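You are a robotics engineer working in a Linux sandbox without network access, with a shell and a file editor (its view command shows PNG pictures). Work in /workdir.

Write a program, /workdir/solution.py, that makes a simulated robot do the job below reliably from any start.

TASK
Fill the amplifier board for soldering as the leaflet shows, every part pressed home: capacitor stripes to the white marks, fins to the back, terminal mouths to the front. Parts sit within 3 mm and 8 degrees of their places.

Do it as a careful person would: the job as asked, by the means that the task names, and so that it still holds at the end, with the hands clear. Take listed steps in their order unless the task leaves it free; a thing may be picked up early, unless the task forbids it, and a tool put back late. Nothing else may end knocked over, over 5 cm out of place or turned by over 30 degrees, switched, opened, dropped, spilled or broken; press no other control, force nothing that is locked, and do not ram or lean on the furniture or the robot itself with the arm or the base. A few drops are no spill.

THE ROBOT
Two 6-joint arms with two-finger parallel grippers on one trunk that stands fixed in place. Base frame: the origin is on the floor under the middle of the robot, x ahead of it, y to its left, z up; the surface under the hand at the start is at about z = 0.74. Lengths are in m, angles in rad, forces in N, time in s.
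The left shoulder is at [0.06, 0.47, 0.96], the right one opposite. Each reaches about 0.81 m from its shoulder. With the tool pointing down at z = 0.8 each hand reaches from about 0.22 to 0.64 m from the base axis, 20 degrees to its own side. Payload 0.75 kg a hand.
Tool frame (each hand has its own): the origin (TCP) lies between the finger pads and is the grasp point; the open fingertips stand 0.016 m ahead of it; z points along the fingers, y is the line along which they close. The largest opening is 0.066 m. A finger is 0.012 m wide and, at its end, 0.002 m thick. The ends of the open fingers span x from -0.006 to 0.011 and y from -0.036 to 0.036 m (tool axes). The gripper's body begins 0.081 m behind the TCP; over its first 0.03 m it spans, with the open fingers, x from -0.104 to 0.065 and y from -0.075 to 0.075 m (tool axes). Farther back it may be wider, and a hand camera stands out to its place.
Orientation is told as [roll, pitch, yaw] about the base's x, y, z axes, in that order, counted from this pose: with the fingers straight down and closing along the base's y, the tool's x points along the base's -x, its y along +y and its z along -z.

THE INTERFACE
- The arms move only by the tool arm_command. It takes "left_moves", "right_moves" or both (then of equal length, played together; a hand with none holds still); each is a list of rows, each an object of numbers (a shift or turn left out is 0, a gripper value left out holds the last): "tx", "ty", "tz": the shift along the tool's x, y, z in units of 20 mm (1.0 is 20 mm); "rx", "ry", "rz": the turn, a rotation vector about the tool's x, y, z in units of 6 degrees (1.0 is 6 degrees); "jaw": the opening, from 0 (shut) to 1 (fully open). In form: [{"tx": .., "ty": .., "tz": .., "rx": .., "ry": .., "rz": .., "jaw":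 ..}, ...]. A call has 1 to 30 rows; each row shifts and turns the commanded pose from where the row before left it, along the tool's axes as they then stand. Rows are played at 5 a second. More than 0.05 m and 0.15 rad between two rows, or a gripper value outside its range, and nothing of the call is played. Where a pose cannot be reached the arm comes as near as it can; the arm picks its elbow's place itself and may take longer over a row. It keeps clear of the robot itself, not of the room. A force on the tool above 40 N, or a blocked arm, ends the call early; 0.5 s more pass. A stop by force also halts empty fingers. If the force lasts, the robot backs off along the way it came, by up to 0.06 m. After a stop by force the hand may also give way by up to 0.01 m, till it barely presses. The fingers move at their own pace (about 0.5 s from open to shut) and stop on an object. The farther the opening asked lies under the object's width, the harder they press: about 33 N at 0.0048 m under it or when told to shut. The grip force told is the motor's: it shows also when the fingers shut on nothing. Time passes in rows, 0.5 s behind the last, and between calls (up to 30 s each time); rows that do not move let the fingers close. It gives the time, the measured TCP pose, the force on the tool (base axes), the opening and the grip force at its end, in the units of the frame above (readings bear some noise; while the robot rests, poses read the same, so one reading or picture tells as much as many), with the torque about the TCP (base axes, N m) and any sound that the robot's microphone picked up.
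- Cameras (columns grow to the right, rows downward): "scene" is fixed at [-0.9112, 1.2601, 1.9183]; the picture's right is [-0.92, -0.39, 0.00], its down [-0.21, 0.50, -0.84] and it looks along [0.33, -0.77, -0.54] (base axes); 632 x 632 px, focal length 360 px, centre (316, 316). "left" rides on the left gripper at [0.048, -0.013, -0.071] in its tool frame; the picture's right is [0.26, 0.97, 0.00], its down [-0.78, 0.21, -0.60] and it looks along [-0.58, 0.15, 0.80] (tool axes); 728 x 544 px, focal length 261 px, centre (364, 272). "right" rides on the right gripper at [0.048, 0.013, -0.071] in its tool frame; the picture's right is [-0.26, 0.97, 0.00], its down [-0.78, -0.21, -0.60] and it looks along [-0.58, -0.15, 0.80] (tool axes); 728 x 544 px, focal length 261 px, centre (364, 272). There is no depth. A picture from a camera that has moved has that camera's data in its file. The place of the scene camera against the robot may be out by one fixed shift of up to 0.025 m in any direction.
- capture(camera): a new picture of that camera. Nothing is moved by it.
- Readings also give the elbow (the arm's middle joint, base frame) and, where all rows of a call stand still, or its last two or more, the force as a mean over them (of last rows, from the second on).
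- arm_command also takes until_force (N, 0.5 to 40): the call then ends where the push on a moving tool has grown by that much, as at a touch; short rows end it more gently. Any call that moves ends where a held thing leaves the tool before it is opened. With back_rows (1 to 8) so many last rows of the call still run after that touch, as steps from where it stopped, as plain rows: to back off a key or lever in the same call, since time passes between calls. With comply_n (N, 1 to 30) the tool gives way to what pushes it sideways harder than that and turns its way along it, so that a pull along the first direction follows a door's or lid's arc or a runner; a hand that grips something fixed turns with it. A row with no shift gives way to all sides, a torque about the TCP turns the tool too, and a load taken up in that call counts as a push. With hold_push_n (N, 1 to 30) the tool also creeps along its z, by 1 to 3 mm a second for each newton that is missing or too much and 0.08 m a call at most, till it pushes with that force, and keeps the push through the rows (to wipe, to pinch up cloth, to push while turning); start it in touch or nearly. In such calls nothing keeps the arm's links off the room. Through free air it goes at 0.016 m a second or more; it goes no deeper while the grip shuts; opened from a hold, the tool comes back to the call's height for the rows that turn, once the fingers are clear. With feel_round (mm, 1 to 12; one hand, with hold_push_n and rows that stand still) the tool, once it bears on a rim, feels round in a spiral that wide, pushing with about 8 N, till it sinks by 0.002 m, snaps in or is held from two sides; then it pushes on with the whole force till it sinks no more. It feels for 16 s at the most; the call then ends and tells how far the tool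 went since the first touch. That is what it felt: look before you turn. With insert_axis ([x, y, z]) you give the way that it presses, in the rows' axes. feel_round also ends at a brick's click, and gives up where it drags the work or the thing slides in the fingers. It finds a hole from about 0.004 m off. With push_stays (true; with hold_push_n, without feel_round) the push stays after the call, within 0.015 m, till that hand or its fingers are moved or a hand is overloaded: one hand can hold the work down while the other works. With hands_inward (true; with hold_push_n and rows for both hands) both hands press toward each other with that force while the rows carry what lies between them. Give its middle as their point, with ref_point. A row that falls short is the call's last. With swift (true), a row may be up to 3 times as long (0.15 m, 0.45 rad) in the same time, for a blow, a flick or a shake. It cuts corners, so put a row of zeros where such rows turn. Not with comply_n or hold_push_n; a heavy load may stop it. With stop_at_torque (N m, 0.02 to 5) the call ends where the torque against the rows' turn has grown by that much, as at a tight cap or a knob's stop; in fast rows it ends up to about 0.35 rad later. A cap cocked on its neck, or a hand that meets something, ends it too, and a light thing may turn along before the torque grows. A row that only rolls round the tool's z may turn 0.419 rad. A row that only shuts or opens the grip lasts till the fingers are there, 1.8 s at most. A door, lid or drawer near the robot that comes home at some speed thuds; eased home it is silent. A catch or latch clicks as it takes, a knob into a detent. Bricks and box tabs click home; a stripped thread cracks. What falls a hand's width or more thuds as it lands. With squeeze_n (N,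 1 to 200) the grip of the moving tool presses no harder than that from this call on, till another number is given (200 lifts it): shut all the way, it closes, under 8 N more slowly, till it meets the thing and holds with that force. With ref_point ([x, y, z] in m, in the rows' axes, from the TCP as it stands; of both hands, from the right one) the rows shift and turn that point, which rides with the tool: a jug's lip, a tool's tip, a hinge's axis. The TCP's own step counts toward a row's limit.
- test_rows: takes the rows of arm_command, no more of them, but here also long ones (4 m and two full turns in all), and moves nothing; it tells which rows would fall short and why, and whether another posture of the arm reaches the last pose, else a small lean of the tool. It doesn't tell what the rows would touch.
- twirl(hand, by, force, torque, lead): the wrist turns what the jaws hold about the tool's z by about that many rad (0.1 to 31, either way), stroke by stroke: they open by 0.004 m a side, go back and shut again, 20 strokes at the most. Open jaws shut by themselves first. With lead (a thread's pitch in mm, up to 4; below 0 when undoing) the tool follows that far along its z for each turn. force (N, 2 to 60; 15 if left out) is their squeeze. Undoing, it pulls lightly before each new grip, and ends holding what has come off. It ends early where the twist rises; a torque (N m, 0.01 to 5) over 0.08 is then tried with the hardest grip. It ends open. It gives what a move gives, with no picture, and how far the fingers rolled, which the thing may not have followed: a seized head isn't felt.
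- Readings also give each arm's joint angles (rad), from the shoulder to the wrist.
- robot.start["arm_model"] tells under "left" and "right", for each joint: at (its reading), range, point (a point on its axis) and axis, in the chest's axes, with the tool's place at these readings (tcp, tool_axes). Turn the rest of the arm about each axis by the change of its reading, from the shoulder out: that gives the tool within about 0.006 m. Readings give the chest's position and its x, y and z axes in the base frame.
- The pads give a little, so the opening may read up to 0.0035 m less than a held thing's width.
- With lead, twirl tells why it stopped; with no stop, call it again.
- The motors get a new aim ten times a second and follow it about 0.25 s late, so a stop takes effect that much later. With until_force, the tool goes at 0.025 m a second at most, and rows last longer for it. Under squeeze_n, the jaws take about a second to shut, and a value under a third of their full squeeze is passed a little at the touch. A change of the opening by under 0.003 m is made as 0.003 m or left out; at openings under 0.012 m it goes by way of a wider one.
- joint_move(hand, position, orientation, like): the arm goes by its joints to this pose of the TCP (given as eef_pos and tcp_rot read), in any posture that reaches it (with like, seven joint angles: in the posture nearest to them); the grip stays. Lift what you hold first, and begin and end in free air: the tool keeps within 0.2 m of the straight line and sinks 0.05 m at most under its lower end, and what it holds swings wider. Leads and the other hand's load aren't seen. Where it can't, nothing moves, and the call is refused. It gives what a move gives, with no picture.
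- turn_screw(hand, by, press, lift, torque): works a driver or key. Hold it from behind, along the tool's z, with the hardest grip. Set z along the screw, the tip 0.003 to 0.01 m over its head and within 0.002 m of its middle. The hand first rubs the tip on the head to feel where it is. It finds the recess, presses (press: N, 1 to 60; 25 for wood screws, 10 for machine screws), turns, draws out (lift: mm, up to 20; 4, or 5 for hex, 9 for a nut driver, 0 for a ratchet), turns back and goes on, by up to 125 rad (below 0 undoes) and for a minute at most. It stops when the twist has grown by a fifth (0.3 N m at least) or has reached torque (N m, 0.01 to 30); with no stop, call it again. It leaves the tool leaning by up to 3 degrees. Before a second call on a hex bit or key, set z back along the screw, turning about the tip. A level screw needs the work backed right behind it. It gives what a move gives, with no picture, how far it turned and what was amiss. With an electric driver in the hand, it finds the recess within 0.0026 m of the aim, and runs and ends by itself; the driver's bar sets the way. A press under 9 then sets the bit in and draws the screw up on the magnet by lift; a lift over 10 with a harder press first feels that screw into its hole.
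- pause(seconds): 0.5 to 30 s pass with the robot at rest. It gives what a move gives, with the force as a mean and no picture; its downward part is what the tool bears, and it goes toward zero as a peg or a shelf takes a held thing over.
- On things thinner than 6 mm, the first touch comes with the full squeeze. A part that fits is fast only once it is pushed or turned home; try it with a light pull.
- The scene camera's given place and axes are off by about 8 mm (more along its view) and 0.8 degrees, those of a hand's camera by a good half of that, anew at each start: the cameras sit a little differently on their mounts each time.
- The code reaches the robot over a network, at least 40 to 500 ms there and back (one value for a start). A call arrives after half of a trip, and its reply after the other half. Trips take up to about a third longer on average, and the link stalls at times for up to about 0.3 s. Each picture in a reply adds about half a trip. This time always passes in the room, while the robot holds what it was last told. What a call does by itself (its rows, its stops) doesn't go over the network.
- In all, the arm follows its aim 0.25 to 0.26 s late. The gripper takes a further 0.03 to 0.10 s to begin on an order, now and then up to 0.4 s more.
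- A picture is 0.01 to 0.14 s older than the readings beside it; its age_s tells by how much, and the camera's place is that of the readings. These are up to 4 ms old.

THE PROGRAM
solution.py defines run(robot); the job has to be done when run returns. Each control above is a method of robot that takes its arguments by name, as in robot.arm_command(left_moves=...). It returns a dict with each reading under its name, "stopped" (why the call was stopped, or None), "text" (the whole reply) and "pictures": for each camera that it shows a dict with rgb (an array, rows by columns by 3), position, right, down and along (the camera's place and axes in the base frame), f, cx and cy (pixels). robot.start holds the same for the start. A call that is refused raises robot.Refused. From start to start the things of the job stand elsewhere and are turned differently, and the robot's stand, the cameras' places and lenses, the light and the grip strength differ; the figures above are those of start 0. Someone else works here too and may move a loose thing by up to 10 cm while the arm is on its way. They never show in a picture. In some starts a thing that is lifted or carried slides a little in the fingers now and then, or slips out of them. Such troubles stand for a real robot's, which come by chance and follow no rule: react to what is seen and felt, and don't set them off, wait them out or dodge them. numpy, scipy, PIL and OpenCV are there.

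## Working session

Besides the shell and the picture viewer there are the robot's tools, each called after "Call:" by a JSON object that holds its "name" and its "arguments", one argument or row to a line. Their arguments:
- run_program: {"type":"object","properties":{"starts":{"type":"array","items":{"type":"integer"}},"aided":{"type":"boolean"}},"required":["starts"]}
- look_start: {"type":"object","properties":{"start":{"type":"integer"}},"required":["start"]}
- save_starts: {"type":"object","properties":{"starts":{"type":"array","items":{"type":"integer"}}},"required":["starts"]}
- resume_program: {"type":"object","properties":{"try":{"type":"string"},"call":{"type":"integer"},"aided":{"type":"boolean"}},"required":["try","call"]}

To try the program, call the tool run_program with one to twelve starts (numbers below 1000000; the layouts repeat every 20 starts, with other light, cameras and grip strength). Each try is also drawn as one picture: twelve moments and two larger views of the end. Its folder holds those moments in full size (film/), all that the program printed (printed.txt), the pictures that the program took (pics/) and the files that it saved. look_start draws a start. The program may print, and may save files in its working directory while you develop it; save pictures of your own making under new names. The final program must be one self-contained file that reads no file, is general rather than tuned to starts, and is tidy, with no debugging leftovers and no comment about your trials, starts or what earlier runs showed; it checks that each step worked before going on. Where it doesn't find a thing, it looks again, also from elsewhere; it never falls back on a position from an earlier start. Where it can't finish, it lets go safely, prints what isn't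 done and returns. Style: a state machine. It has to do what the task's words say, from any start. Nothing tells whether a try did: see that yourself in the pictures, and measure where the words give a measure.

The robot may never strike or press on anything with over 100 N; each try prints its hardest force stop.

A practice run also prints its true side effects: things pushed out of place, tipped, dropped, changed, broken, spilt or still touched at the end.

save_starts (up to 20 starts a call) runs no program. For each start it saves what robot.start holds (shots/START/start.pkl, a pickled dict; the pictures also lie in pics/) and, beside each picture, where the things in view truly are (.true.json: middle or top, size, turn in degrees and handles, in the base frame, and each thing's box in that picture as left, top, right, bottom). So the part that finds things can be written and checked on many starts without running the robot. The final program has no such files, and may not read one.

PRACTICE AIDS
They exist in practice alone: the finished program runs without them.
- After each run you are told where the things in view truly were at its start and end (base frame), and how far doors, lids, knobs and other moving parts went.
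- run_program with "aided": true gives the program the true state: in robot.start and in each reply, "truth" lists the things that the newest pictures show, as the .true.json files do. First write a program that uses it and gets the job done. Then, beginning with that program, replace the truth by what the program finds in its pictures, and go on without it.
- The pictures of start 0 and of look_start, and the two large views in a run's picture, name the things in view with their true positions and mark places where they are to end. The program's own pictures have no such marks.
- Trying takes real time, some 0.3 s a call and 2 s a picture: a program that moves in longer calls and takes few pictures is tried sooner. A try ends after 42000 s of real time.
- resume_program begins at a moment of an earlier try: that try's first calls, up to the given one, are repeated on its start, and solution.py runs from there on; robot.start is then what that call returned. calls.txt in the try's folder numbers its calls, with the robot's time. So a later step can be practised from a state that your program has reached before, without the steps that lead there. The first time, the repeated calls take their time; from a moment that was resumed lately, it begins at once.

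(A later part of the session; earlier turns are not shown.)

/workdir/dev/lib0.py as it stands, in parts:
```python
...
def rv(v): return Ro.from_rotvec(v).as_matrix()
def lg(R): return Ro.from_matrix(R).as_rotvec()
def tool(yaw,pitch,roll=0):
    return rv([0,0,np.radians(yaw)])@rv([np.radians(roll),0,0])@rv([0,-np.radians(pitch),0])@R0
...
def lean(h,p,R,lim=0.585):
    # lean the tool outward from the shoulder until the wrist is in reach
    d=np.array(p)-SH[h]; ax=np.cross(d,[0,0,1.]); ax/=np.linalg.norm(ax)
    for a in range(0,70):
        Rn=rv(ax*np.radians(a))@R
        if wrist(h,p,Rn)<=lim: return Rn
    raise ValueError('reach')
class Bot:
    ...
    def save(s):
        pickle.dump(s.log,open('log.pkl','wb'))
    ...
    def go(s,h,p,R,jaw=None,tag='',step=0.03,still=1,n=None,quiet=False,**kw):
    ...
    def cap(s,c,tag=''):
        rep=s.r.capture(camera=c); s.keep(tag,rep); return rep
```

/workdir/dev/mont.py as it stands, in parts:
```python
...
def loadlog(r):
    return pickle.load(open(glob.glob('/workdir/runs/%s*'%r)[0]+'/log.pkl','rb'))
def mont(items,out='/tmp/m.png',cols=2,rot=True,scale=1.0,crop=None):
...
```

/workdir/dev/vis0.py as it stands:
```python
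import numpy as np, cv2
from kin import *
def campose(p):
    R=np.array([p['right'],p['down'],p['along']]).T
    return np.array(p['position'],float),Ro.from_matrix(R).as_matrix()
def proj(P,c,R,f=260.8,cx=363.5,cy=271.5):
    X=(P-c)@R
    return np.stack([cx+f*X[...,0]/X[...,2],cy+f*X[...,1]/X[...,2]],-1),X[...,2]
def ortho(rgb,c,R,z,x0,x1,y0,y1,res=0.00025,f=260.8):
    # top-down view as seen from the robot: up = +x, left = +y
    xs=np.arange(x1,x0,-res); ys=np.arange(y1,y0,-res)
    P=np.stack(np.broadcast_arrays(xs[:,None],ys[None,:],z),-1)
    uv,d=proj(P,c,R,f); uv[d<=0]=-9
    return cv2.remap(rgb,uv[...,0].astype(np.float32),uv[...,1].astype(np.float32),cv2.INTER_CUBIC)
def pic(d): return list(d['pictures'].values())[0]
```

View /tmp/m.png

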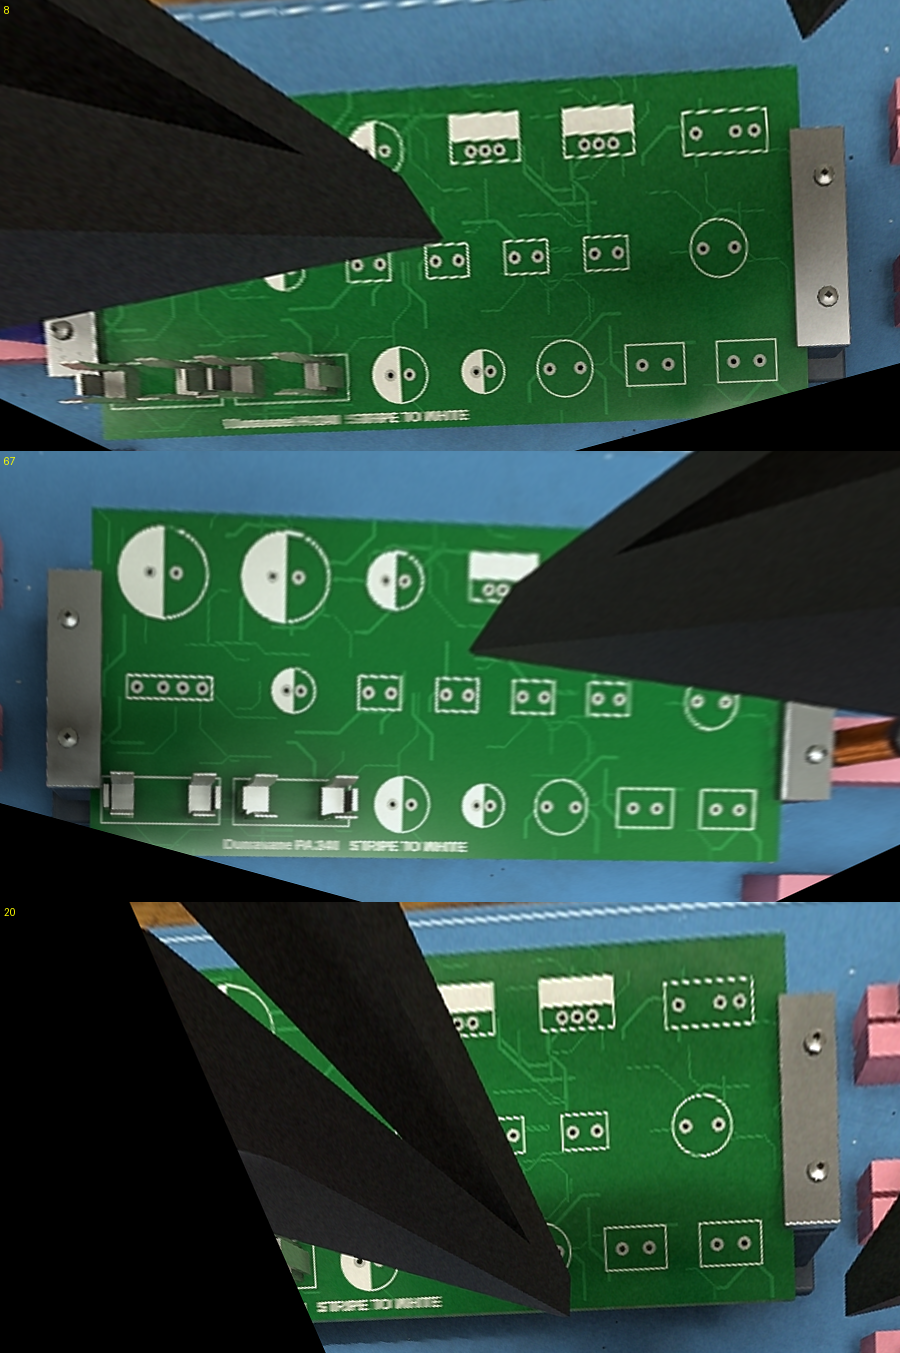

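```bash
cd /workdir/dev; cat > ba1.py <<'E'
from vis0 import *; from mont import *
from scipy.optimize import least_squares
from scipy import ndimage as ndi
import pickle
o67=[(150,572),(176,573),(273,576),(298,577),(386,581),(405,581),None,None,None,None,None,None,None,None,None,(137,687),(164,688),(183,688),(202,688),(286,690),(301,690),(369,693),(391,693),(446,695),(468,695),(523,697),(544,697),(598,699),(619,699),(697,702),(725,703),(393,804),(411,804),(476,805),(490,805),(547,807),(576,807),(633,808),(656,808),(716,809),(739,809)]
o8=[None]*5+[(384,151),(471,152),(485,151),(499,150),(585,145),(599,144),(613,143),(696,133),(735,131),(754,130)]+[None]*6+[(357,265),(380,264),(435,262),(458,261),(514,258),(537,257),(595,254),(618,253),(703,249),(735,247),(391,376),(409,375),(476,372),(490,372),(549,369),(580,368),(642,366),(667,365),(733,362),(759,361)]
both=[i for i in range(41) if o67[i] and o8[i]]
H,_=cv2.findHomography(np.float32([o8[i] for i in both]),np.float32([o67[i] for i in both]))
U=np.array([o67[i] if o67[i] else cv2.perspectiveTransform(np.float32([[o8[i]]]),H)[0,0] for i in range(41)],float)
c797=cv2.perspectiveTransform(np.float32([[(797,66)]]),H)[0,0]
H2=cv2.getPerspectiveTransform(np.float32([(92,507),c797,(777,862),(90,852)]),np.float32([(0.64,0.14),(0.64,-0.14),(0.51,-0.14),(0.51,0.14)]))
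W=cv2.perspectiveTransform(U[None].astype(np.float32),H2)[0].astype(float)
ZP=0.79
def blobs(rgb):
    g=rgb[...,0].astype(np.float32)*0.6+rgb[...,2]*0.4
    out=[]
    r=np.max([ndi.gaussian_laplace(g,s)*s*s for s in (1.0,1.5,2.2)],0)
    gs=ndi.gaussian_filter(g,0.8)
    # dark spot that is enclosed on all sides
    cl=cv2.morphologyEx(gs,cv2.MORPH_CLOSE,np.ones((7,7)))
    from scipy.ndimage import grey_erosion
    seed=gs.copy(); seed[1:-1,1:-1]=255
    for i in range(400):
        n=np.maximum(cv2.erode(seed,np.ones((3,3))),gs)
        if np.array_equal(n,seed): break
        seed=n
    hole=seed-gs
    lab,n=ndi.label(hole>12)
    for k,sl in enumerate(ndi.find_objects(lab)):
        m=lab[sl]==k+1
        if m.sum()<2 or m.sum()>90: continue
        w=hole[sl]*m
        if w.max()<25: continue
        w=np.maximum(w-0.3*w.max(),0)
        yy,xx=np.mgrid[sl]
        out.append(((xx*w).sum()/w.sum(),(yy*w).sum()/w.sum(),w.max()))
    return np.array(out)
from scipy.spatial import cKDTree
def P3(W): return np.c_[W,np.full(len(W),ZP)]
def align(B,c,R):
    tr=cKDTree(B[:,:2]); best=[]
    for a in np.radians(np.arange(-7,7.1,1.)):
      for s in (-0.01,0,0.01):
        Rr=R@rv([0,0,a]); uv,d=proj(P3(W),c+s*R[:,2],Rr)
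        ok=(d>0.03)&(d<0.3)
        D=(B[None,:,:2]-uv[ok][:,None]).reshape(-1,2); D=D[(abs(D)<50).all(1)]
        if len(D)<5: continue
        h,_,_=np.histogram2d(D[:,0],D[:,1],bins=50,range=[[-50,50]]*2); h=ndi.gaussian_filter(h,1.2)
        i,j=np.unravel_index(h.argmax(),h.shape); best.append((h.max(),a,s,i*2-49,j*2-49))
    res=[]
    for _,a,s,du,dv in sorted(best)[::-1][:8]:
        cc=c+s*R[:,2]; Rr=R@rv([0,0,a])@rv([dv/300,-du/300,0])
        for th in (8,6,4,3,2,1.5):
            uv,d=proj(P3(W),cc,Rr); dist,ix=tr.query(uv); ok=(dist<th)&(d>0.03)
            if ok.sum()<6: break
            f=lambda x:np.r_[(proj(P3(W)[ok],cc+x[:3],Rr@rv(x[3:]))[0]-B[ix[ok],:2]).ravel(),x[:3]*50]
            x=least_squares(f,np.zeros(6),loss='soft_l1').x; cc=cc+x[:3];Rr=Rr@rv(x[3:])
        res.append((ok.sum(),cc,Rr,np.where(ok)[0],B[ix[ok],:2]))
    return max(res,key=lambda r:r[0]) if res else None
obs=[]
for run in ('004','006'):
    L=loadlog(run)
    for i,d in enumerate(L):
        if i==0 or not d.get('pictures'): continue
        p=pic(d); c,R=campose(p)
        if np.linalg.norm(c-[0.575,0,0.79])>0.27: continue
        B=blobs(p['rgb'])
        if len(B)<8: continue
        r=align(B,c,R)
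        if r and r[0]>=14:
            h=list(d['pictures'])[0]
            print(run,i,h,r[0],((r[1]-c)*1e3).round(1),np.degrees(lg(r[2]@R.T)).round(1)); obs.append((run,i,h)+r[1:])
pickle.dump((W,obs),open('obs1.pkl','wb'))
E
python3 ba1.py
```

```text
004 9 right 14 [-1.4 -2.4  4.7] [-5.3 -0.4  5.6]
004 11 right 21 [-3.1 -4.2  1. ] [-5.8 -1.9  4.6]
004 31 left 17 [-0.4 -0.3 -3.8] [ 1.6 -0.1 -0.3]
004 33 left 28 [-0.8 -0.4 -4. ] [ 1.7  0.  -0.1]
006 6 right 25 [11.7 -3.8 -6.7] [ 1.6  1.6 -2. ]
006 8 right 24 [11.5 -1.8 -6.3] [ 1.3  1.8 -1.9]
006 10 right 25 [12.9 -1.1 -5.4] [ 1.8  2.  -2. ]
006 14 right 23 [12.6 -0.2 -3.9] [ 1.8  2.  -2. ]
006 16 right 27 [10.7  0.5 -6.1] [ 1.4  1.6 -2.3]
006 18 right 14 [ 8.7 -4.8 -8.4] [ 0.7  1.3 -2.4]
006 20 right 15 [ 7.9 -5.5 -7.6] [ 0.7  1.5 -2.3]
006 22 right 22 [ 4.8  2.6 -9.8] [ 1.8  1.4 -2. ]
006 24 right 19 [  6.1   2.5 -10. ] [ 2.1  1.3 -1.9]
006 26 right 20 [ 6.4  4.4 -8. ] [ 2.3  1.9 -1.8]
006 28 right 23 [  3.1   1.2 -12.6] [ 3.   2.4 -1.7]
006 63 left 19 [ 2.1  5.5 -7.9] [-2.6  0.8  0.7]
006 65 left 18 [ 3.7  4.2 -7.1] [-2.4  0.6  0.8]
006 67 left 19 [ 4.2  4.  -7.6] [-2.6  0.9  0.6]
006 69 left 18 [ 6.9  2.  -4.8] [-2.1  1.3  0.9]
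006 73 left 20 [ 7.9  0.9 -3.1] [-2.1  1.4  1.1]
006 75 left 18 [ 6.3  1.9 -4.8] [-2.3  1.5  0.7]
006 85 left 14 [ 3.  -4.1 -4.6] [-1.1  0.1  1.4]
```

```bash
cd /workdir/dev; cat > ba2.py <<'E'
from vis0 import *
from scipy.optimize import least_squares
import pickle
W,obs=pickle.load(open('obs1.pkl','rb'))
cams=sorted({(o[0],o[2]) for o in obs}); n=len(obs)
def unpack(x):
    return W+x[:82].reshape(41,2), x[82:82+4*len(cams)].reshape(-1,4), x[82+4*len(cams):].reshape(n,6)
def res(x):
    Wn,K,X=unpack(x); out=[]
    for o,xx in zip(obs,X):
        k=K[cams.index((o[0],o[2]))]
        P=np.c_[Wn[o[5]],np.full(len(o[5]),0.79)]
        Q=(P-o[3]-xx[:3])@(o[4]@rv(xx[3:])); m=Q[:,:2]/Q[:,2:]
        m=m*(1+k[3]*(m**2).sum(1,keepdims=True))
        out.append((m*(260.8+k[0])+[363.5+k[1],271.5+k[2]]-o[6]).ravel())
    return np.r_[np.concatenate(out),x[:82]*30,K.ravel()*1e-3]
r=least_squares(res,np.zeros(82+4*len(cams)+6*n),loss='soft_l1',f_scale=0.3,x_scale='jac')
Wn,K,X=unpack(r.x); print(cams);print(K); print('med',np.median(abs(r.fun[:-100])))
cov=np.linalg.inv(r.jac.T@r.jac)*0.15**2; print(np.sqrt(np.diag(cov))[82:82+16].reshape(4,4))
print(((Wn-[0.575,0])*1e3).round(2).tolist())
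pickle.dump((Wn,[(o[0],o[1],o[2],o[3]+xx[:3],o[4]@rv(xx[3:]),o[5],o[6]) for o,xx in zip(obs,X)]),open('obs2.pkl','wb'))
E
python3 ba2.py
```

```text
[('004', 'left'), ('004', 'right'), ('006', 'left'), ('006', 'right')]
[[ 1.1377 -0.2075  1.7779 -0.    ]
 [-1.3644  0.0194 -3.0792 -0.0005]
 [ 0.3497 -0.0392 -0.58    0.0002]
 [-0.4314  0.0705 -0.3642 -0.0002]]
med 0.03884329964532185
[[1.6164 0.5413 3.9411 0.0004]
 [2.3338 0.3205 5.5989 0.0007]
 [0.8243 0.2476 0.9824 0.0006]
 [0.6954 0.1839 0.7308 0.0005]]
[[41.9, 118.18], [41.92, 108.15], [41.98, 71.09], [42.02, 61.07], [42.11, 26.78], [42.13, 19.19], [40.19, -14.58], [40.22, -20.11], [40.23, -25.62], [40.31, -58.7], [40.32, -64.2], [40.33, -69.77], [42.41, -101.34], [42.41, -116.4], [42.46, -123.39], [-1.27, 122.61], [-1.24, 112.59], [-1.23, 105.07], [-1.23, 97.55], [-1.12, 64.79], [-1.09, 59.2], [-1.04, 32.47], [-1.01, 23.45], [-0.95, 1.38], [-0.93, -7.64], [-0.9, -29.69], [-0.87, -38.72], [-0.81, -60.77], [-0.79, -69.81], [-0.7, -102.42], [-0.68, -114.45], [-44.15, 21.64], [-44.12, 14.09], [-44.05, -12.42], [-44.05, -18.02], [-44.0, -41.28], [-43.97, -53.33], [-43.9, -77.41], [-43.89, -87.44], [-43.82, -112.54], [-43.82, -122.57]]
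```

```bash
cd /workdir/dev; cat > ba3.py <<'E'
from vis0 import *; from mont import *
from scipy.optimize import least_squares
import pickle
W,obs=pickle.load(open('obs2.pkl','rb'))
H=[]
def add(x,y,ds): H.extend([(x,y+d) for d in ds])
add(43,113,(5,-5));add(43,66,(5,-5));add(43,23,(3.75,-3.75));add(41,-20,(5.5,0,-5.5));add(41,-64,(5.5,0,-5.5));add(43,-112,(11,-4,-11))
add(0,110,(12.5,2.5,-5,-12.5));add(0,62,(2.75,-2.75))
for y in (28,-3,-34,-65): add(0,y,(4.5,-4.5))
add(0,-108,(6,-6));add(-43,18,(3.75,-3.75));add(-43,-15,(2.75,-2.75));add(-43,-47,(6,-6));add(-43,-82,(5,-5));add(-43,-117,(5,-5))
H=np.array(H)*1e-3+[0.575,0]
out=[];R_=[]
for o in obs:
    P=np.c_[H[o[5]],np.full(len(o[5]),0.79)]
    r=least_squares(lambda x:(proj(P,o[3]+x[:3],o[4]@rv(x[3:]))[0]-o[6]).ravel(),np.zeros(6),loss='soft_l1',f_scale=0.2,x_scale=0.01)
    R_.append(r.fun); out.append(o[:3]+(o[3]+r.x[:3],o[4]@rv(r.x[3:])))
print(np.median(abs(np.concatenate(R_))))
pickle.dump(out,open('poses1.pkl','wb'))
Ls={r:loadlog(r) for r in ('004','006')}
res=0.0002; num=0;den=0
xs=np.arange(0.65,0.5,-res); ys=np.arange(0.17,-0.17,-res)
for run,i,h,c,R in out:
    im=ortho(pic(Ls[run][i])['rgb'],c,R,0.79,0.5,0.65,-0.17,0.17,res).astype(float)
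    P=np.stack(np.broadcast_arrays(xs[:,None],ys[None,:],0.79),-1); d=np.linalg.norm(P-c,axis=-1); dz=(P-c)@R[:,2]
    w=((c[2]-0.79)/np.maximum(dz,1e-3)**3)**3*ndi.minimum_filter(ndi.maximum_filter(im.max(-1),15)>75,25) if 0 else ((c[2]-0.79)/np.maximum(dz,1e-3)**3)**3*cv2.erode(cv2.dilate((im.max(-1)>75).astype(np.uint8),np.ones((19,19))),np.ones((35,35)))
    num=num+im*w[...,None];den=den+w
im=(num/np.maximum(den,1e-9)[...,None]).astype(np.uint8)
Image.fromarray(im).save('pcb_ortho.png')
E
python3 ba3.py
```

```text
0.03821641574947776
```

View /workdir/dev/pcb_ortho.png

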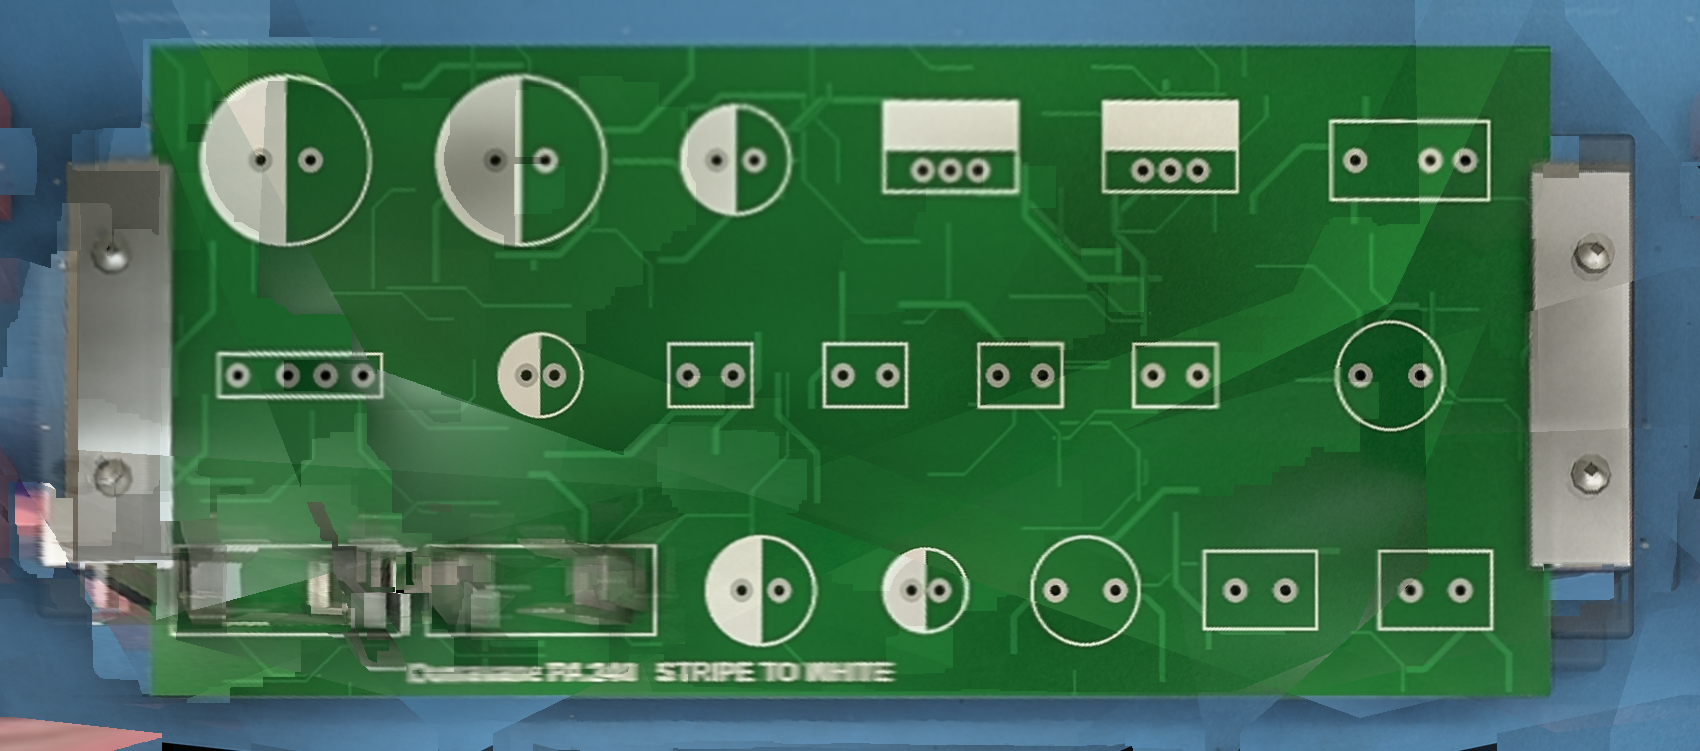

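```bash
cd /workdir/dev; cat > /tmp/a.py <<'E'
import sys; sys.path.insert(0,'/workdir/dev')
from vis0 import *; from mont import *
L=loadlog('004')
it=[]
for i in (15,13,37,35):
    a=pic(L[i])['rgb'].astype(float)/255
    it.append((i,(np.clip(a*3.5,0,1)**0.8*255).astype(np.uint8)))
mont(it,cols=2,rot=False)
L=loadlog('006')
for i in range(30,60,2): print(i,L[i-1]['cmd']['right'][0],end='; ')
E
python3 /tmp/a.py
```

```text
30 [ 0.5  -0.25  0.9 ]; 32 [ 0.52 -0.28  0.84]; 34 [ 0.595 -0.28   0.84 ]; 36 [ 0.66 -0.28  0.85]; 38 [ 0.66 -0.35  0.85]; 40 [ 0.58 -0.35  0.84]; 42 [ 0.51 -0.35  0.84]; 44 [ 0.51 -0.21  0.84]; 46 [ 0.58 -0.21  0.84]; 48 [ 0.66 -0.21  0.86]; 50 [ 0.58 -0.28  0.87]; 52 [ 0.58 -0.28  0.87]; 54 [ 0.58 -0.28  0.87]; 56 [ 0.58 -0.28  0.87]; 58 [ 0.45 -0.25  0.87]; 
```

View /tmp/m.png

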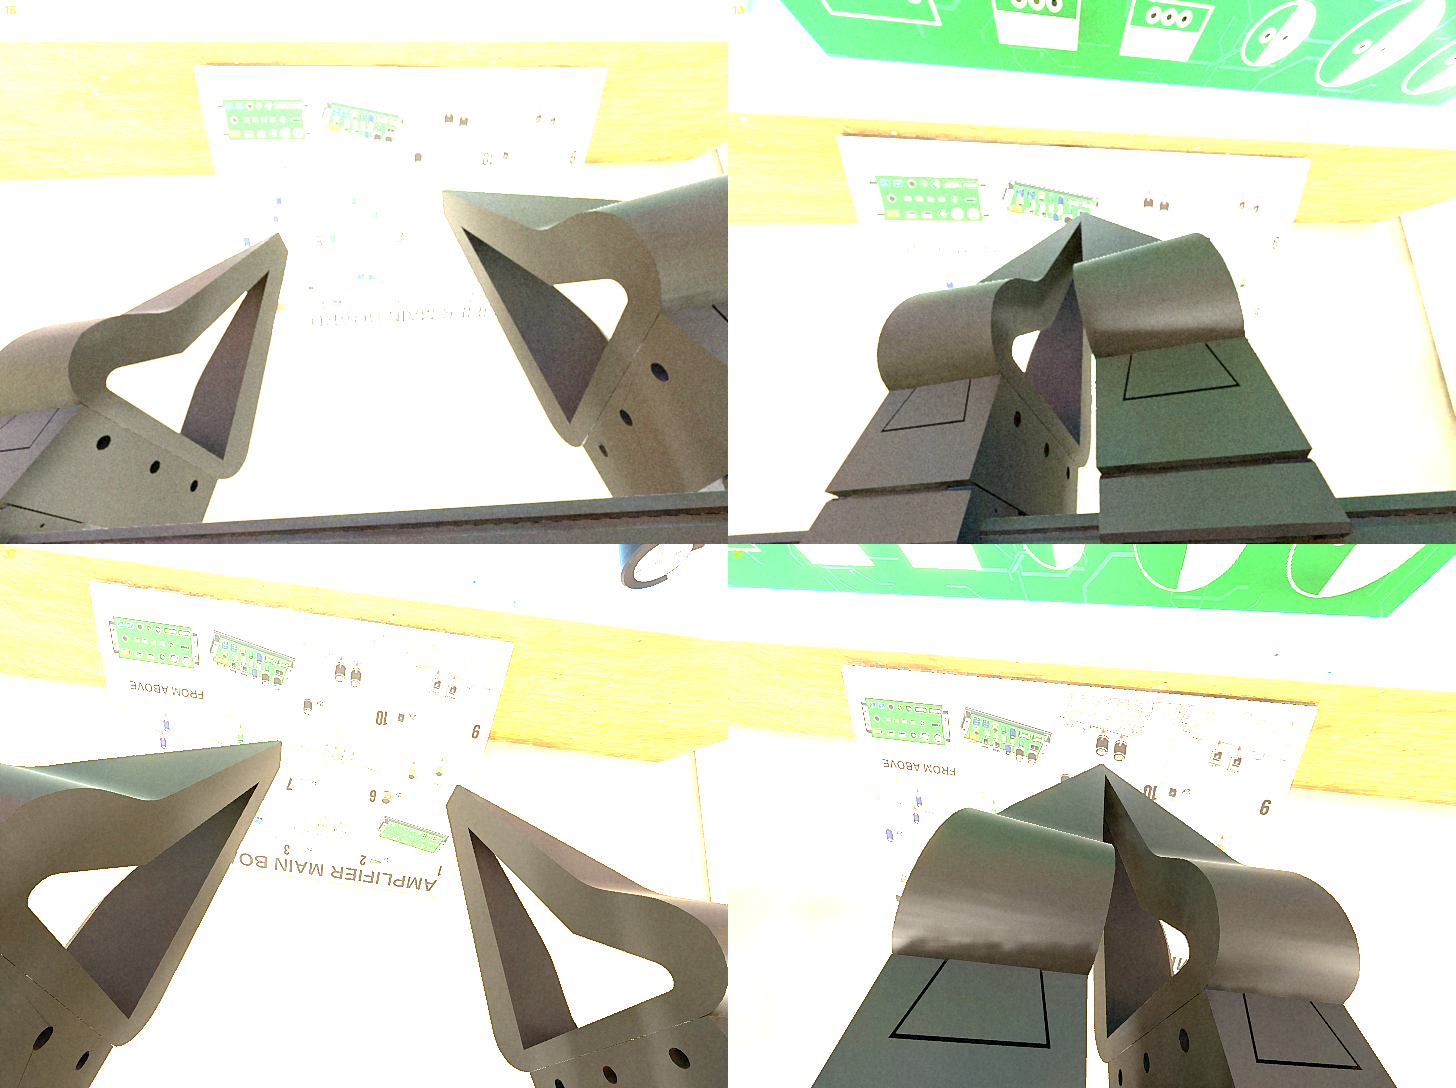

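```bash
cd /workdir/dev; cat > e3.py <<'E'
def run(robot):
    b=Bot(robot)
    def v(h,p,R,jaw=None,tag='',still=2):
        b.go(h,p,lean(h,p,R),jaw=jaw,still=still,quiet=True); b.cap(h,tag)
    b.go('left',[0.42,0.3,1.0],tool(0,0),jaw=1.,quiet=True)
    b.go('right',[0.42,-0.3,1.0],tool(0,0),quiet=True)
    for h,s in (('right',-1),('left',1)):
        for j in (1.,0.6,0.3,0.12):
            v(h,[0.57,s*0.08,0.87],tool(-s*25,25),j,'finger',4)
        p=np.array([0.575,s*0.01,0.84]); R=tool(-s*38,36)
        v(h,p,R,0.25,'steps')
        if abs(robot.start['left_eef_pos'][0]-0.3235)<0.001:
          for ax in range(3):
            for sg in (1,-1):
                for k in range(8):
                    p=p+sg*0.001*np.eye(3)[ax]
                    b.go(h,p,R,still=0,quiet=True); b.cap(h,'step')
        for p,y,t in [([0.52,0.28,0.84],0,0),([0.62,0.28,0.85],20,30),([0.5,0.15,0.85],90,0)]:
            v(h,[p[0],s*p[1],p[2]],tool(-s*y,t),1.,'pose')
        b.go(h,[0.40,s*0.35,0.98],tool(0,0),tag='away',quiet=True); 
    b.save()
E
cat lib0.py e3.py > ../solution.py
```

```text
(no output)
```

Call:
{"name": "run_program", "arguments": {
  "starts": [3,8,12,14,19]
}}

```text
start 3: the program ran to its end; ended at 193 s after 228 calls; force stops 0; side effects: none; picture: runs/007_start3/film.png
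truly, at the start (base frame, m): big capacitor middle [0.64, 0.21, 0.782], turned -90.0 degrees; big capacitor middle [0.64, 0.35, 0.782], turned 90.0 degrees; medium capacitor middle [0.565, 0.21, 0.777], turned -90.0 degrees; medium capacitor middle [0.64, -0.35, 0.777], turned -90.0 degrees; slim capacitor middle [0.49, 0.28, 0.773], turned 90.0 degrees; cement resistor middle [0.49, 0.21, 0.774], turned -90.0 degrees; cement resistor middle [0.565, 0.28, 0.774], turned -90.0 degrees; cement resistor middle [0.49, -0.28, 0.774], turned -90.0 degrees; copper coil middle [0.565, 0.35, 0.772], turned -90.0 degrees; copper coil middle [0.565, -0.21, 0.772], turned -90.0 degrees; finned transistor middle [0.645, 0.28, 0.777], turned -90.0 degrees; finned transistor middle [0.645, -0.21, 0.777], turned -90.0 degrees; speaker relay middle [0.64, -0.28, 0.774], turned 90.0 degrees; bridge rectifier middle [0.49, 0.35, 0.772], turned -90.0 degrees; terminal block middle [0.49, -0.21, 0.771], turned -90.0 degrees; terminal block middle [0.565, -0.28, 0.771], turned 90.0 degrees
truly, at the end (base frame, m): big capacitor middle [0.64, 0.21, 0.782], turned -90.0 degrees; big capacitor middle [0.64, 0.35, 0.782], turned 90.0 degrees; medium capacitor middle [0.565, 0.21, 0.777], turned -90.0 degrees; medium capacitor middle [0.64, -0.35, 0.777], turned -90.0 degrees; slim capacitor middle [0.49, -0.35, 0.773], turned -90.0 degrees; cement resistor middle [0.49, 0.21, 0.774], turned -90.0 degrees; cement resistor middle [0.49, -0.28, 0.774], turned -90.0 degrees; cement resistor middle [0.565, -0.35, 0.774], turned -90.0 degrees; copper coil middle [0.565, -0.21, 0.772], turned -90.0 degrees; finned transistor middle [0.645, 0.28, 0.777], turned -90.0 degrees; finned transistor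 middle [0.645, -0.21, 0.777], turned -90.0 degrees; speaker relay middle [0.64, -0.28, 0.774], turned 90.0 degrees; terminal block middle [0.49, -0.21, 0.771], turned -90.0 degrees; terminal block middle [0.565, -0.28, 0.771], turned 90.0 degrees; cartridge fuse middle [0.459, 0.045, 0.764], turned -90.0 degrees; cartridge fuse middle [0.459, -0.045, 0.764], turned -90.0 degrees

start 8: the program ran to its end; ended at 54 s after 36 calls; force stops 0; side effects: none; picture: runs/007_start8/film.png
truly, at the start (base frame, m): big capacitor middle [0.64, 0.21, 0.782], turned -90.0 degrees; big capacitor middle [0.64, 0.35, 0.782], turned 90.0 degrees; medium capacitor middle [0.565, 0.21, 0.777], turned -90.0 degrees; medium capacitor middle [0.64, -0.35, 0.777], turned -90.0 degrees; slim capacitor middle [0.49, 0.28, 0.773], turned 90.0 degrees; cement resistor middle [0.49, 0.21, 0.774], turned -90.0 degrees; cement resistor middle [0.565, 0.28, 0.774], turned -90.0 degrees; copper coil middle [0.565, 0.35, 0.772], turned -90.0 degrees; copper coil middle [0.565, -0.21, 0.772], turned -90.0 degrees; finned transistor middle [0.645, 0.28, 0.777], turned -90.0 degrees; finned transistor middle [0.645, -0.21, 0.777], turned -90.0 degrees; speaker relay middle [0.64, -0.28, 0.774], turned 90.0 degrees; bridge rectifier middle [0.49, 0.35, 0.772], turned -90.0 degrees; terminal block middle [0.49, -0.21, 0.771], turned -90.0 degrees; terminal block middle [0.565, -0.28, 0.771], turned 90.0 degrees; cartridge fuse middle [0.459, 0.045, 0.764], turned -90.0 degrees
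truly, at the end (base frame, m): big capacitor middle [0.64, 0.21, 0.782], turned -90.0 degrees; big capacitor middle [0.64, 0.35, 0.782], turned 90.0 degrees; medium capacitor middle [0.565, 0.21, 0.777], turned -90.0 degrees; medium capacitor middle [0.64, -0.35, 0.777], turned -90.0 degrees; slim capacitor middle [0.49, -0.35, 0.773], turned -90.0 degrees; cement resistor middle [0.49, 0.21, 0.774], turned -90.0 degrees; cement resistor middle [0.49, -0.28, 0.774], turned -90.0 degrees; cement resistor middle [0.565, -0.35, 0.774], turned -90.0 degrees; copper coil middle [0.565, 0.35, 0.772], turned -90.0 degrees; copper coil middle [0.565, -0.21, 0.772], turned -90.0 degrees; finned transistor middle [0.645, 0.28, 0.777], turned -90.0 degrees; finned transistor middle [0.645, -0.21, 0.777], turned -90.0 degrees; speaker relay middle [0.64, -0.28, 0.774], turned 90.0 degrees; bridge rectifier middle [0.49, 0.35, 0.772], turned -90.0 degrees; terminal block middle [0.49, -0.21, 0.771], turned -90.0 degrees; terminal block middle [0.565, -0.28, 0.771], turned 90.0 degrees

start 12: the program ran to its end; ended at 53 s after 36 calls; force stops 0; side effects: none; picture: runs/007_start12/film.png
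truly, at the start (base frame, m): big capacitor middle [0.64, 0.21, 0.782], turned -90.0 degrees; big capacitor middle [0.64, 0.35, 0.782], turned 90.0 degrees; medium capacitor middle [0.565, 0.21, 0.777], turned -90.0 degrees; medium capacitor middle [0.64, -0.35, 0.777], turned -90.0 degrees; slim capacitor middle [0.49, 0.28, 0.773], turned 90.0 degrees; cement resistor middle [0.49, 0.21, 0.774], turned -90.0 degrees; cement resistor middle [0.565, 0.28, 0.774], turned -90.0 degrees; cement resistor middle [0.49, -0.28, 0.774], turned -90.0 degrees; copper coil middle [0.565, 0.35, 0.772], turned -90.0 degrees; copper coil middle [0.565, -0.21, 0.772], turned -90.0 degrees; finned transistor middle [0.645, 0.28, 0.777], turned -90.0 degrees; finned transistor middle [0.645, -0.21, 0.777], turned -90.0 degrees; speaker relay middle [0.64, -0.28, 0.774], turned 90.0 degrees; bridge rectifier middle [0.49, 0.35, 0.772], turned -90.0 degrees; terminal block middle [0.49, -0.21, 0.771], turned -90.0 degrees; terminal block middle [0.565, -0.28, 0.771], turned 90.0 degrees
truly, at the end (base frame, m): big capacitor middle [0.64, 0.21, 0.782], turned -90.0 degrees; big capacitor middle [0.64, 0.35, 0.782], turned 90.0 degrees; medium capacitor middle [0.565, 0.21, 0.777], turned -90.0 degrees; medium capacitor middle [0.64, -0.35, 0.777], turned -90.0 degrees; slim capacitor middle [0.49, -0.35, 0.773], turned -90.0 degrees; cement resistor middle [0.49, 0.21, 0.774], turned -90.0 degrees; cement resistor middle [0.49, -0.28, 0.774], turned -90.0 degrees; cement resistor middle [0.565, -0.35, 0.774], turned -90.0 degrees; copper coil middle [0.565, -0.21, 0.772], turned -90.0 degrees; finned transistor middle [0.645, -0.21, 0.777], turned -90.0 degrees; speaker relay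 middle [0.64, -0.28, 0.774], turned 90.0 degrees; bridge rectifier middle [0.49, 0.35, 0.772], turned -90.0 degrees; terminal block middle [0.49, -0.21, 0.771], turned -90.0 degrees; terminal block middle [0.565, -0.28, 0.771], turned 90.0 degrees; cartridge fuse middle [0.459, 0.045, 0.764], turned -90.0 degrees; cartridge fuse middle [0.459, -0.045, 0.764], turned -90.0 degrees

start 14: the program ran to its end; ended at 68 s after 36 calls; force stops 0; side effects: none; picture: runs/007_start14/film.png
truly, at the start (base frame, m): big capacitor middle [0.64, 0.21, 0.782], turned -90.0 degrees; big capacitor middle [0.64, 0.35, 0.782], turned 90.0 degrees; medium capacitor middle [0.565, 0.21, 0.777], turned -90.0 degrees; medium capacitor middle [0.64, -0.35, 0.777], turned -90.0 degrees; slim capacitor middle [0.49, 0.28, 0.773], turned 90.0 degrees; cement resistor middle [0.49, 0.21, 0.774], turned -90.0 degrees; cement resistor middle [0.565, 0.28, 0.774], turned -90.0 degrees; copper coil middle [0.565, 0.35, 0.772], turned -90.0 degrees; copper coil middle [0.565, -0.21, 0.772], turned -90.0 degrees; finned transistor middle [0.645, 0.28, 0.777], turned -90.0 degrees; finned transistor middle [0.645, -0.21, 0.777], turned -90.0 degrees; speaker relay middle [0.64, -0.28, 0.774], turned 90.0 degrees; bridge rectifier middle [0.49, 0.35, 0.772], turned -90.0 degrees; terminal block middle [0.49, -0.21, 0.771], turned -90.0 degrees; terminal block middle [0.565, -0.28, 0.771], turned 90.0 degrees; cartridge fuse middle [0.459, 0.045, 0.764], turned -90.0 degrees
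truly, at the end (base frame, m): big capacitor middle [0.64, 0.21, 0.782], turned -90.0 degrees; big capacitor middle [0.64, 0.35, 0.782], turned 90.0 degrees; medium capacitor middle [0.565, 0.21, 0.777], turned -90.0 degrees; medium capacitor middle [0.64, -0.35, 0.777], turned -90.0 degrees; slim capacitor middle [0.49, -0.35, 0.773], turned -90.0 degrees; cement resistor middle [0.49, 0.21, 0.774], turned -90.0 degrees; cement resistor middle [0.49, -0.28, 0.774], turned -90.0 degrees; cement resistor middle [0.565, -0.35, 0.774], turned -90.0 degrees; copper coil middle [0.565, -0.21, 0.772], turned -90.0 degrees; finned transistor middle [0.645, 0.28, 0.777], turned -90.0 degrees; finned transistor middle [0.645, -0.21, 0.777], turned -90.0 degrees; speaker relay middle [0.64, -0.28, 0.774], turned 90.0 degrees; terminal block middle [0.49, -0.21, 0.771], turned -90.0 degrees; terminal block middle [0.565, -0.28, 0.771], turned 90.0 degrees; cartridge fuse middle [0.459, 0.045, 0.764], turned -90.0 degrees; cartridge fuse middle [0.459, -0.045, 0.764], turned -90.0 degrees

start 19: the program ran to its end; ended at 54 s after 36 calls; force stops 0; side effects: none; picture: runs/007_start19/film.png
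truly, at the start (base frame, m): big capacitor middle [0.64, 0.21, 0.782], turned -90.0 degrees; big capacitor middle [0.64, 0.35, 0.782], turned 90.0 degrees; medium capacitor middle [0.565, 0.21, 0.777], turned -90.0 degrees; medium capacitor middle [0.64, -0.35, 0.777], turned -90.0 degrees; slim capacitor middle [0.49, 0.28, 0.773], turned 90.0 degrees; cement resistor middle [0.49, 0.21, 0.774], turned -90.0 degrees; cement resistor middle [0.565, 0.28, 0.774], turned -90.0 degrees; cement resistor middle [0.49, -0.28, 0.774], turned -90.0 degrees; copper coil middle [0.565, 0.35, 0.772], turned -90.0 degrees; copper coil middle [0.565, -0.21, 0.772], turned -90.0 degrees; finned transistor middle [0.645, 0.28, 0.777], turned -90.0 degrees; finned transistor middle [0.645, -0.21, 0.777], turned -90.0 degrees; speaker relay middle [0.64, -0.28, 0.774], turned 90.0 degrees; bridge rectifier middle [0.49, 0.35, 0.772], turned -90.0 degrees; terminal block middle [0.49, -0.21, 0.771], turned -90.0 degrees; terminal block middle [0.565, -0.28, 0.771], turned 90.0 degrees
truly, at the end (base frame, m): big capacitor middle [0.64, 0.21, 0.782], turned -90.0 degrees; big capacitor middle [0.64, 0.35, 0.782], turned 90.0 degrees; medium capacitor middle [0.565, 0.21, 0.777], turned -90.0 degrees; medium capacitor middle [0.64, -0.35, 0.777], turned -90.0 degrees; slim capacitor middle [0.49, -0.35, 0.773], turned -90.0 degrees; cement resistor middle [0.49, 0.21, 0.774], turned -90.0 degrees; cement resistor middle [0.49, -0.28, 0.774], turned -90.0 degrees; cement resistor middle [0.565, -0.35, 0.774], turned -90.0 degrees; copper coil middle [0.565, -0.21, 0.772], turned -90.0 degrees; finned transistor middle [0.645, -0.21, 0.777], turned -90.0 degrees; speaker relay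 middle [0.64, -0.28, 0.774], turned 90.0 degrees; bridge rectifier middle [0.49, 0.35, 0.772], turned -90.0 degrees; terminal block middle [0.49, -0.21, 0.771], turned -90.0 degrees; terminal block middle [0.565, -0.28, 0.771], turned 90.0 degrees; cartridge fuse middle [0.459, 0.045, 0.764], turned -90.0 degrees; cartridge fuse middle [0.459, -0.045, 0.764], turned -90.0 degrees
```

```bash
cd /workdir/dev; cat > /tmp/a.py <<'E'
import sys; sys.path.insert(0,'/workdir/dev')
from vis0 import *; from mont import *
L=loadlog('006'); P={o[1]:o[3:] for o in pickle.load(open('poses1.pkl','rb')) if o[0]=='006'}
it=[]
for i,z in ((20,0.765),(20,0.752)):
    im=ortho(pic(L[i])['rgb'],*P[i],z,0.39,0.69,-0.40,0.08,0.0004)
    it.append((i,im))
mont(it,cols=1,rot=False)
E
python3 /tmp/a.py
```

```text
(no output)
```

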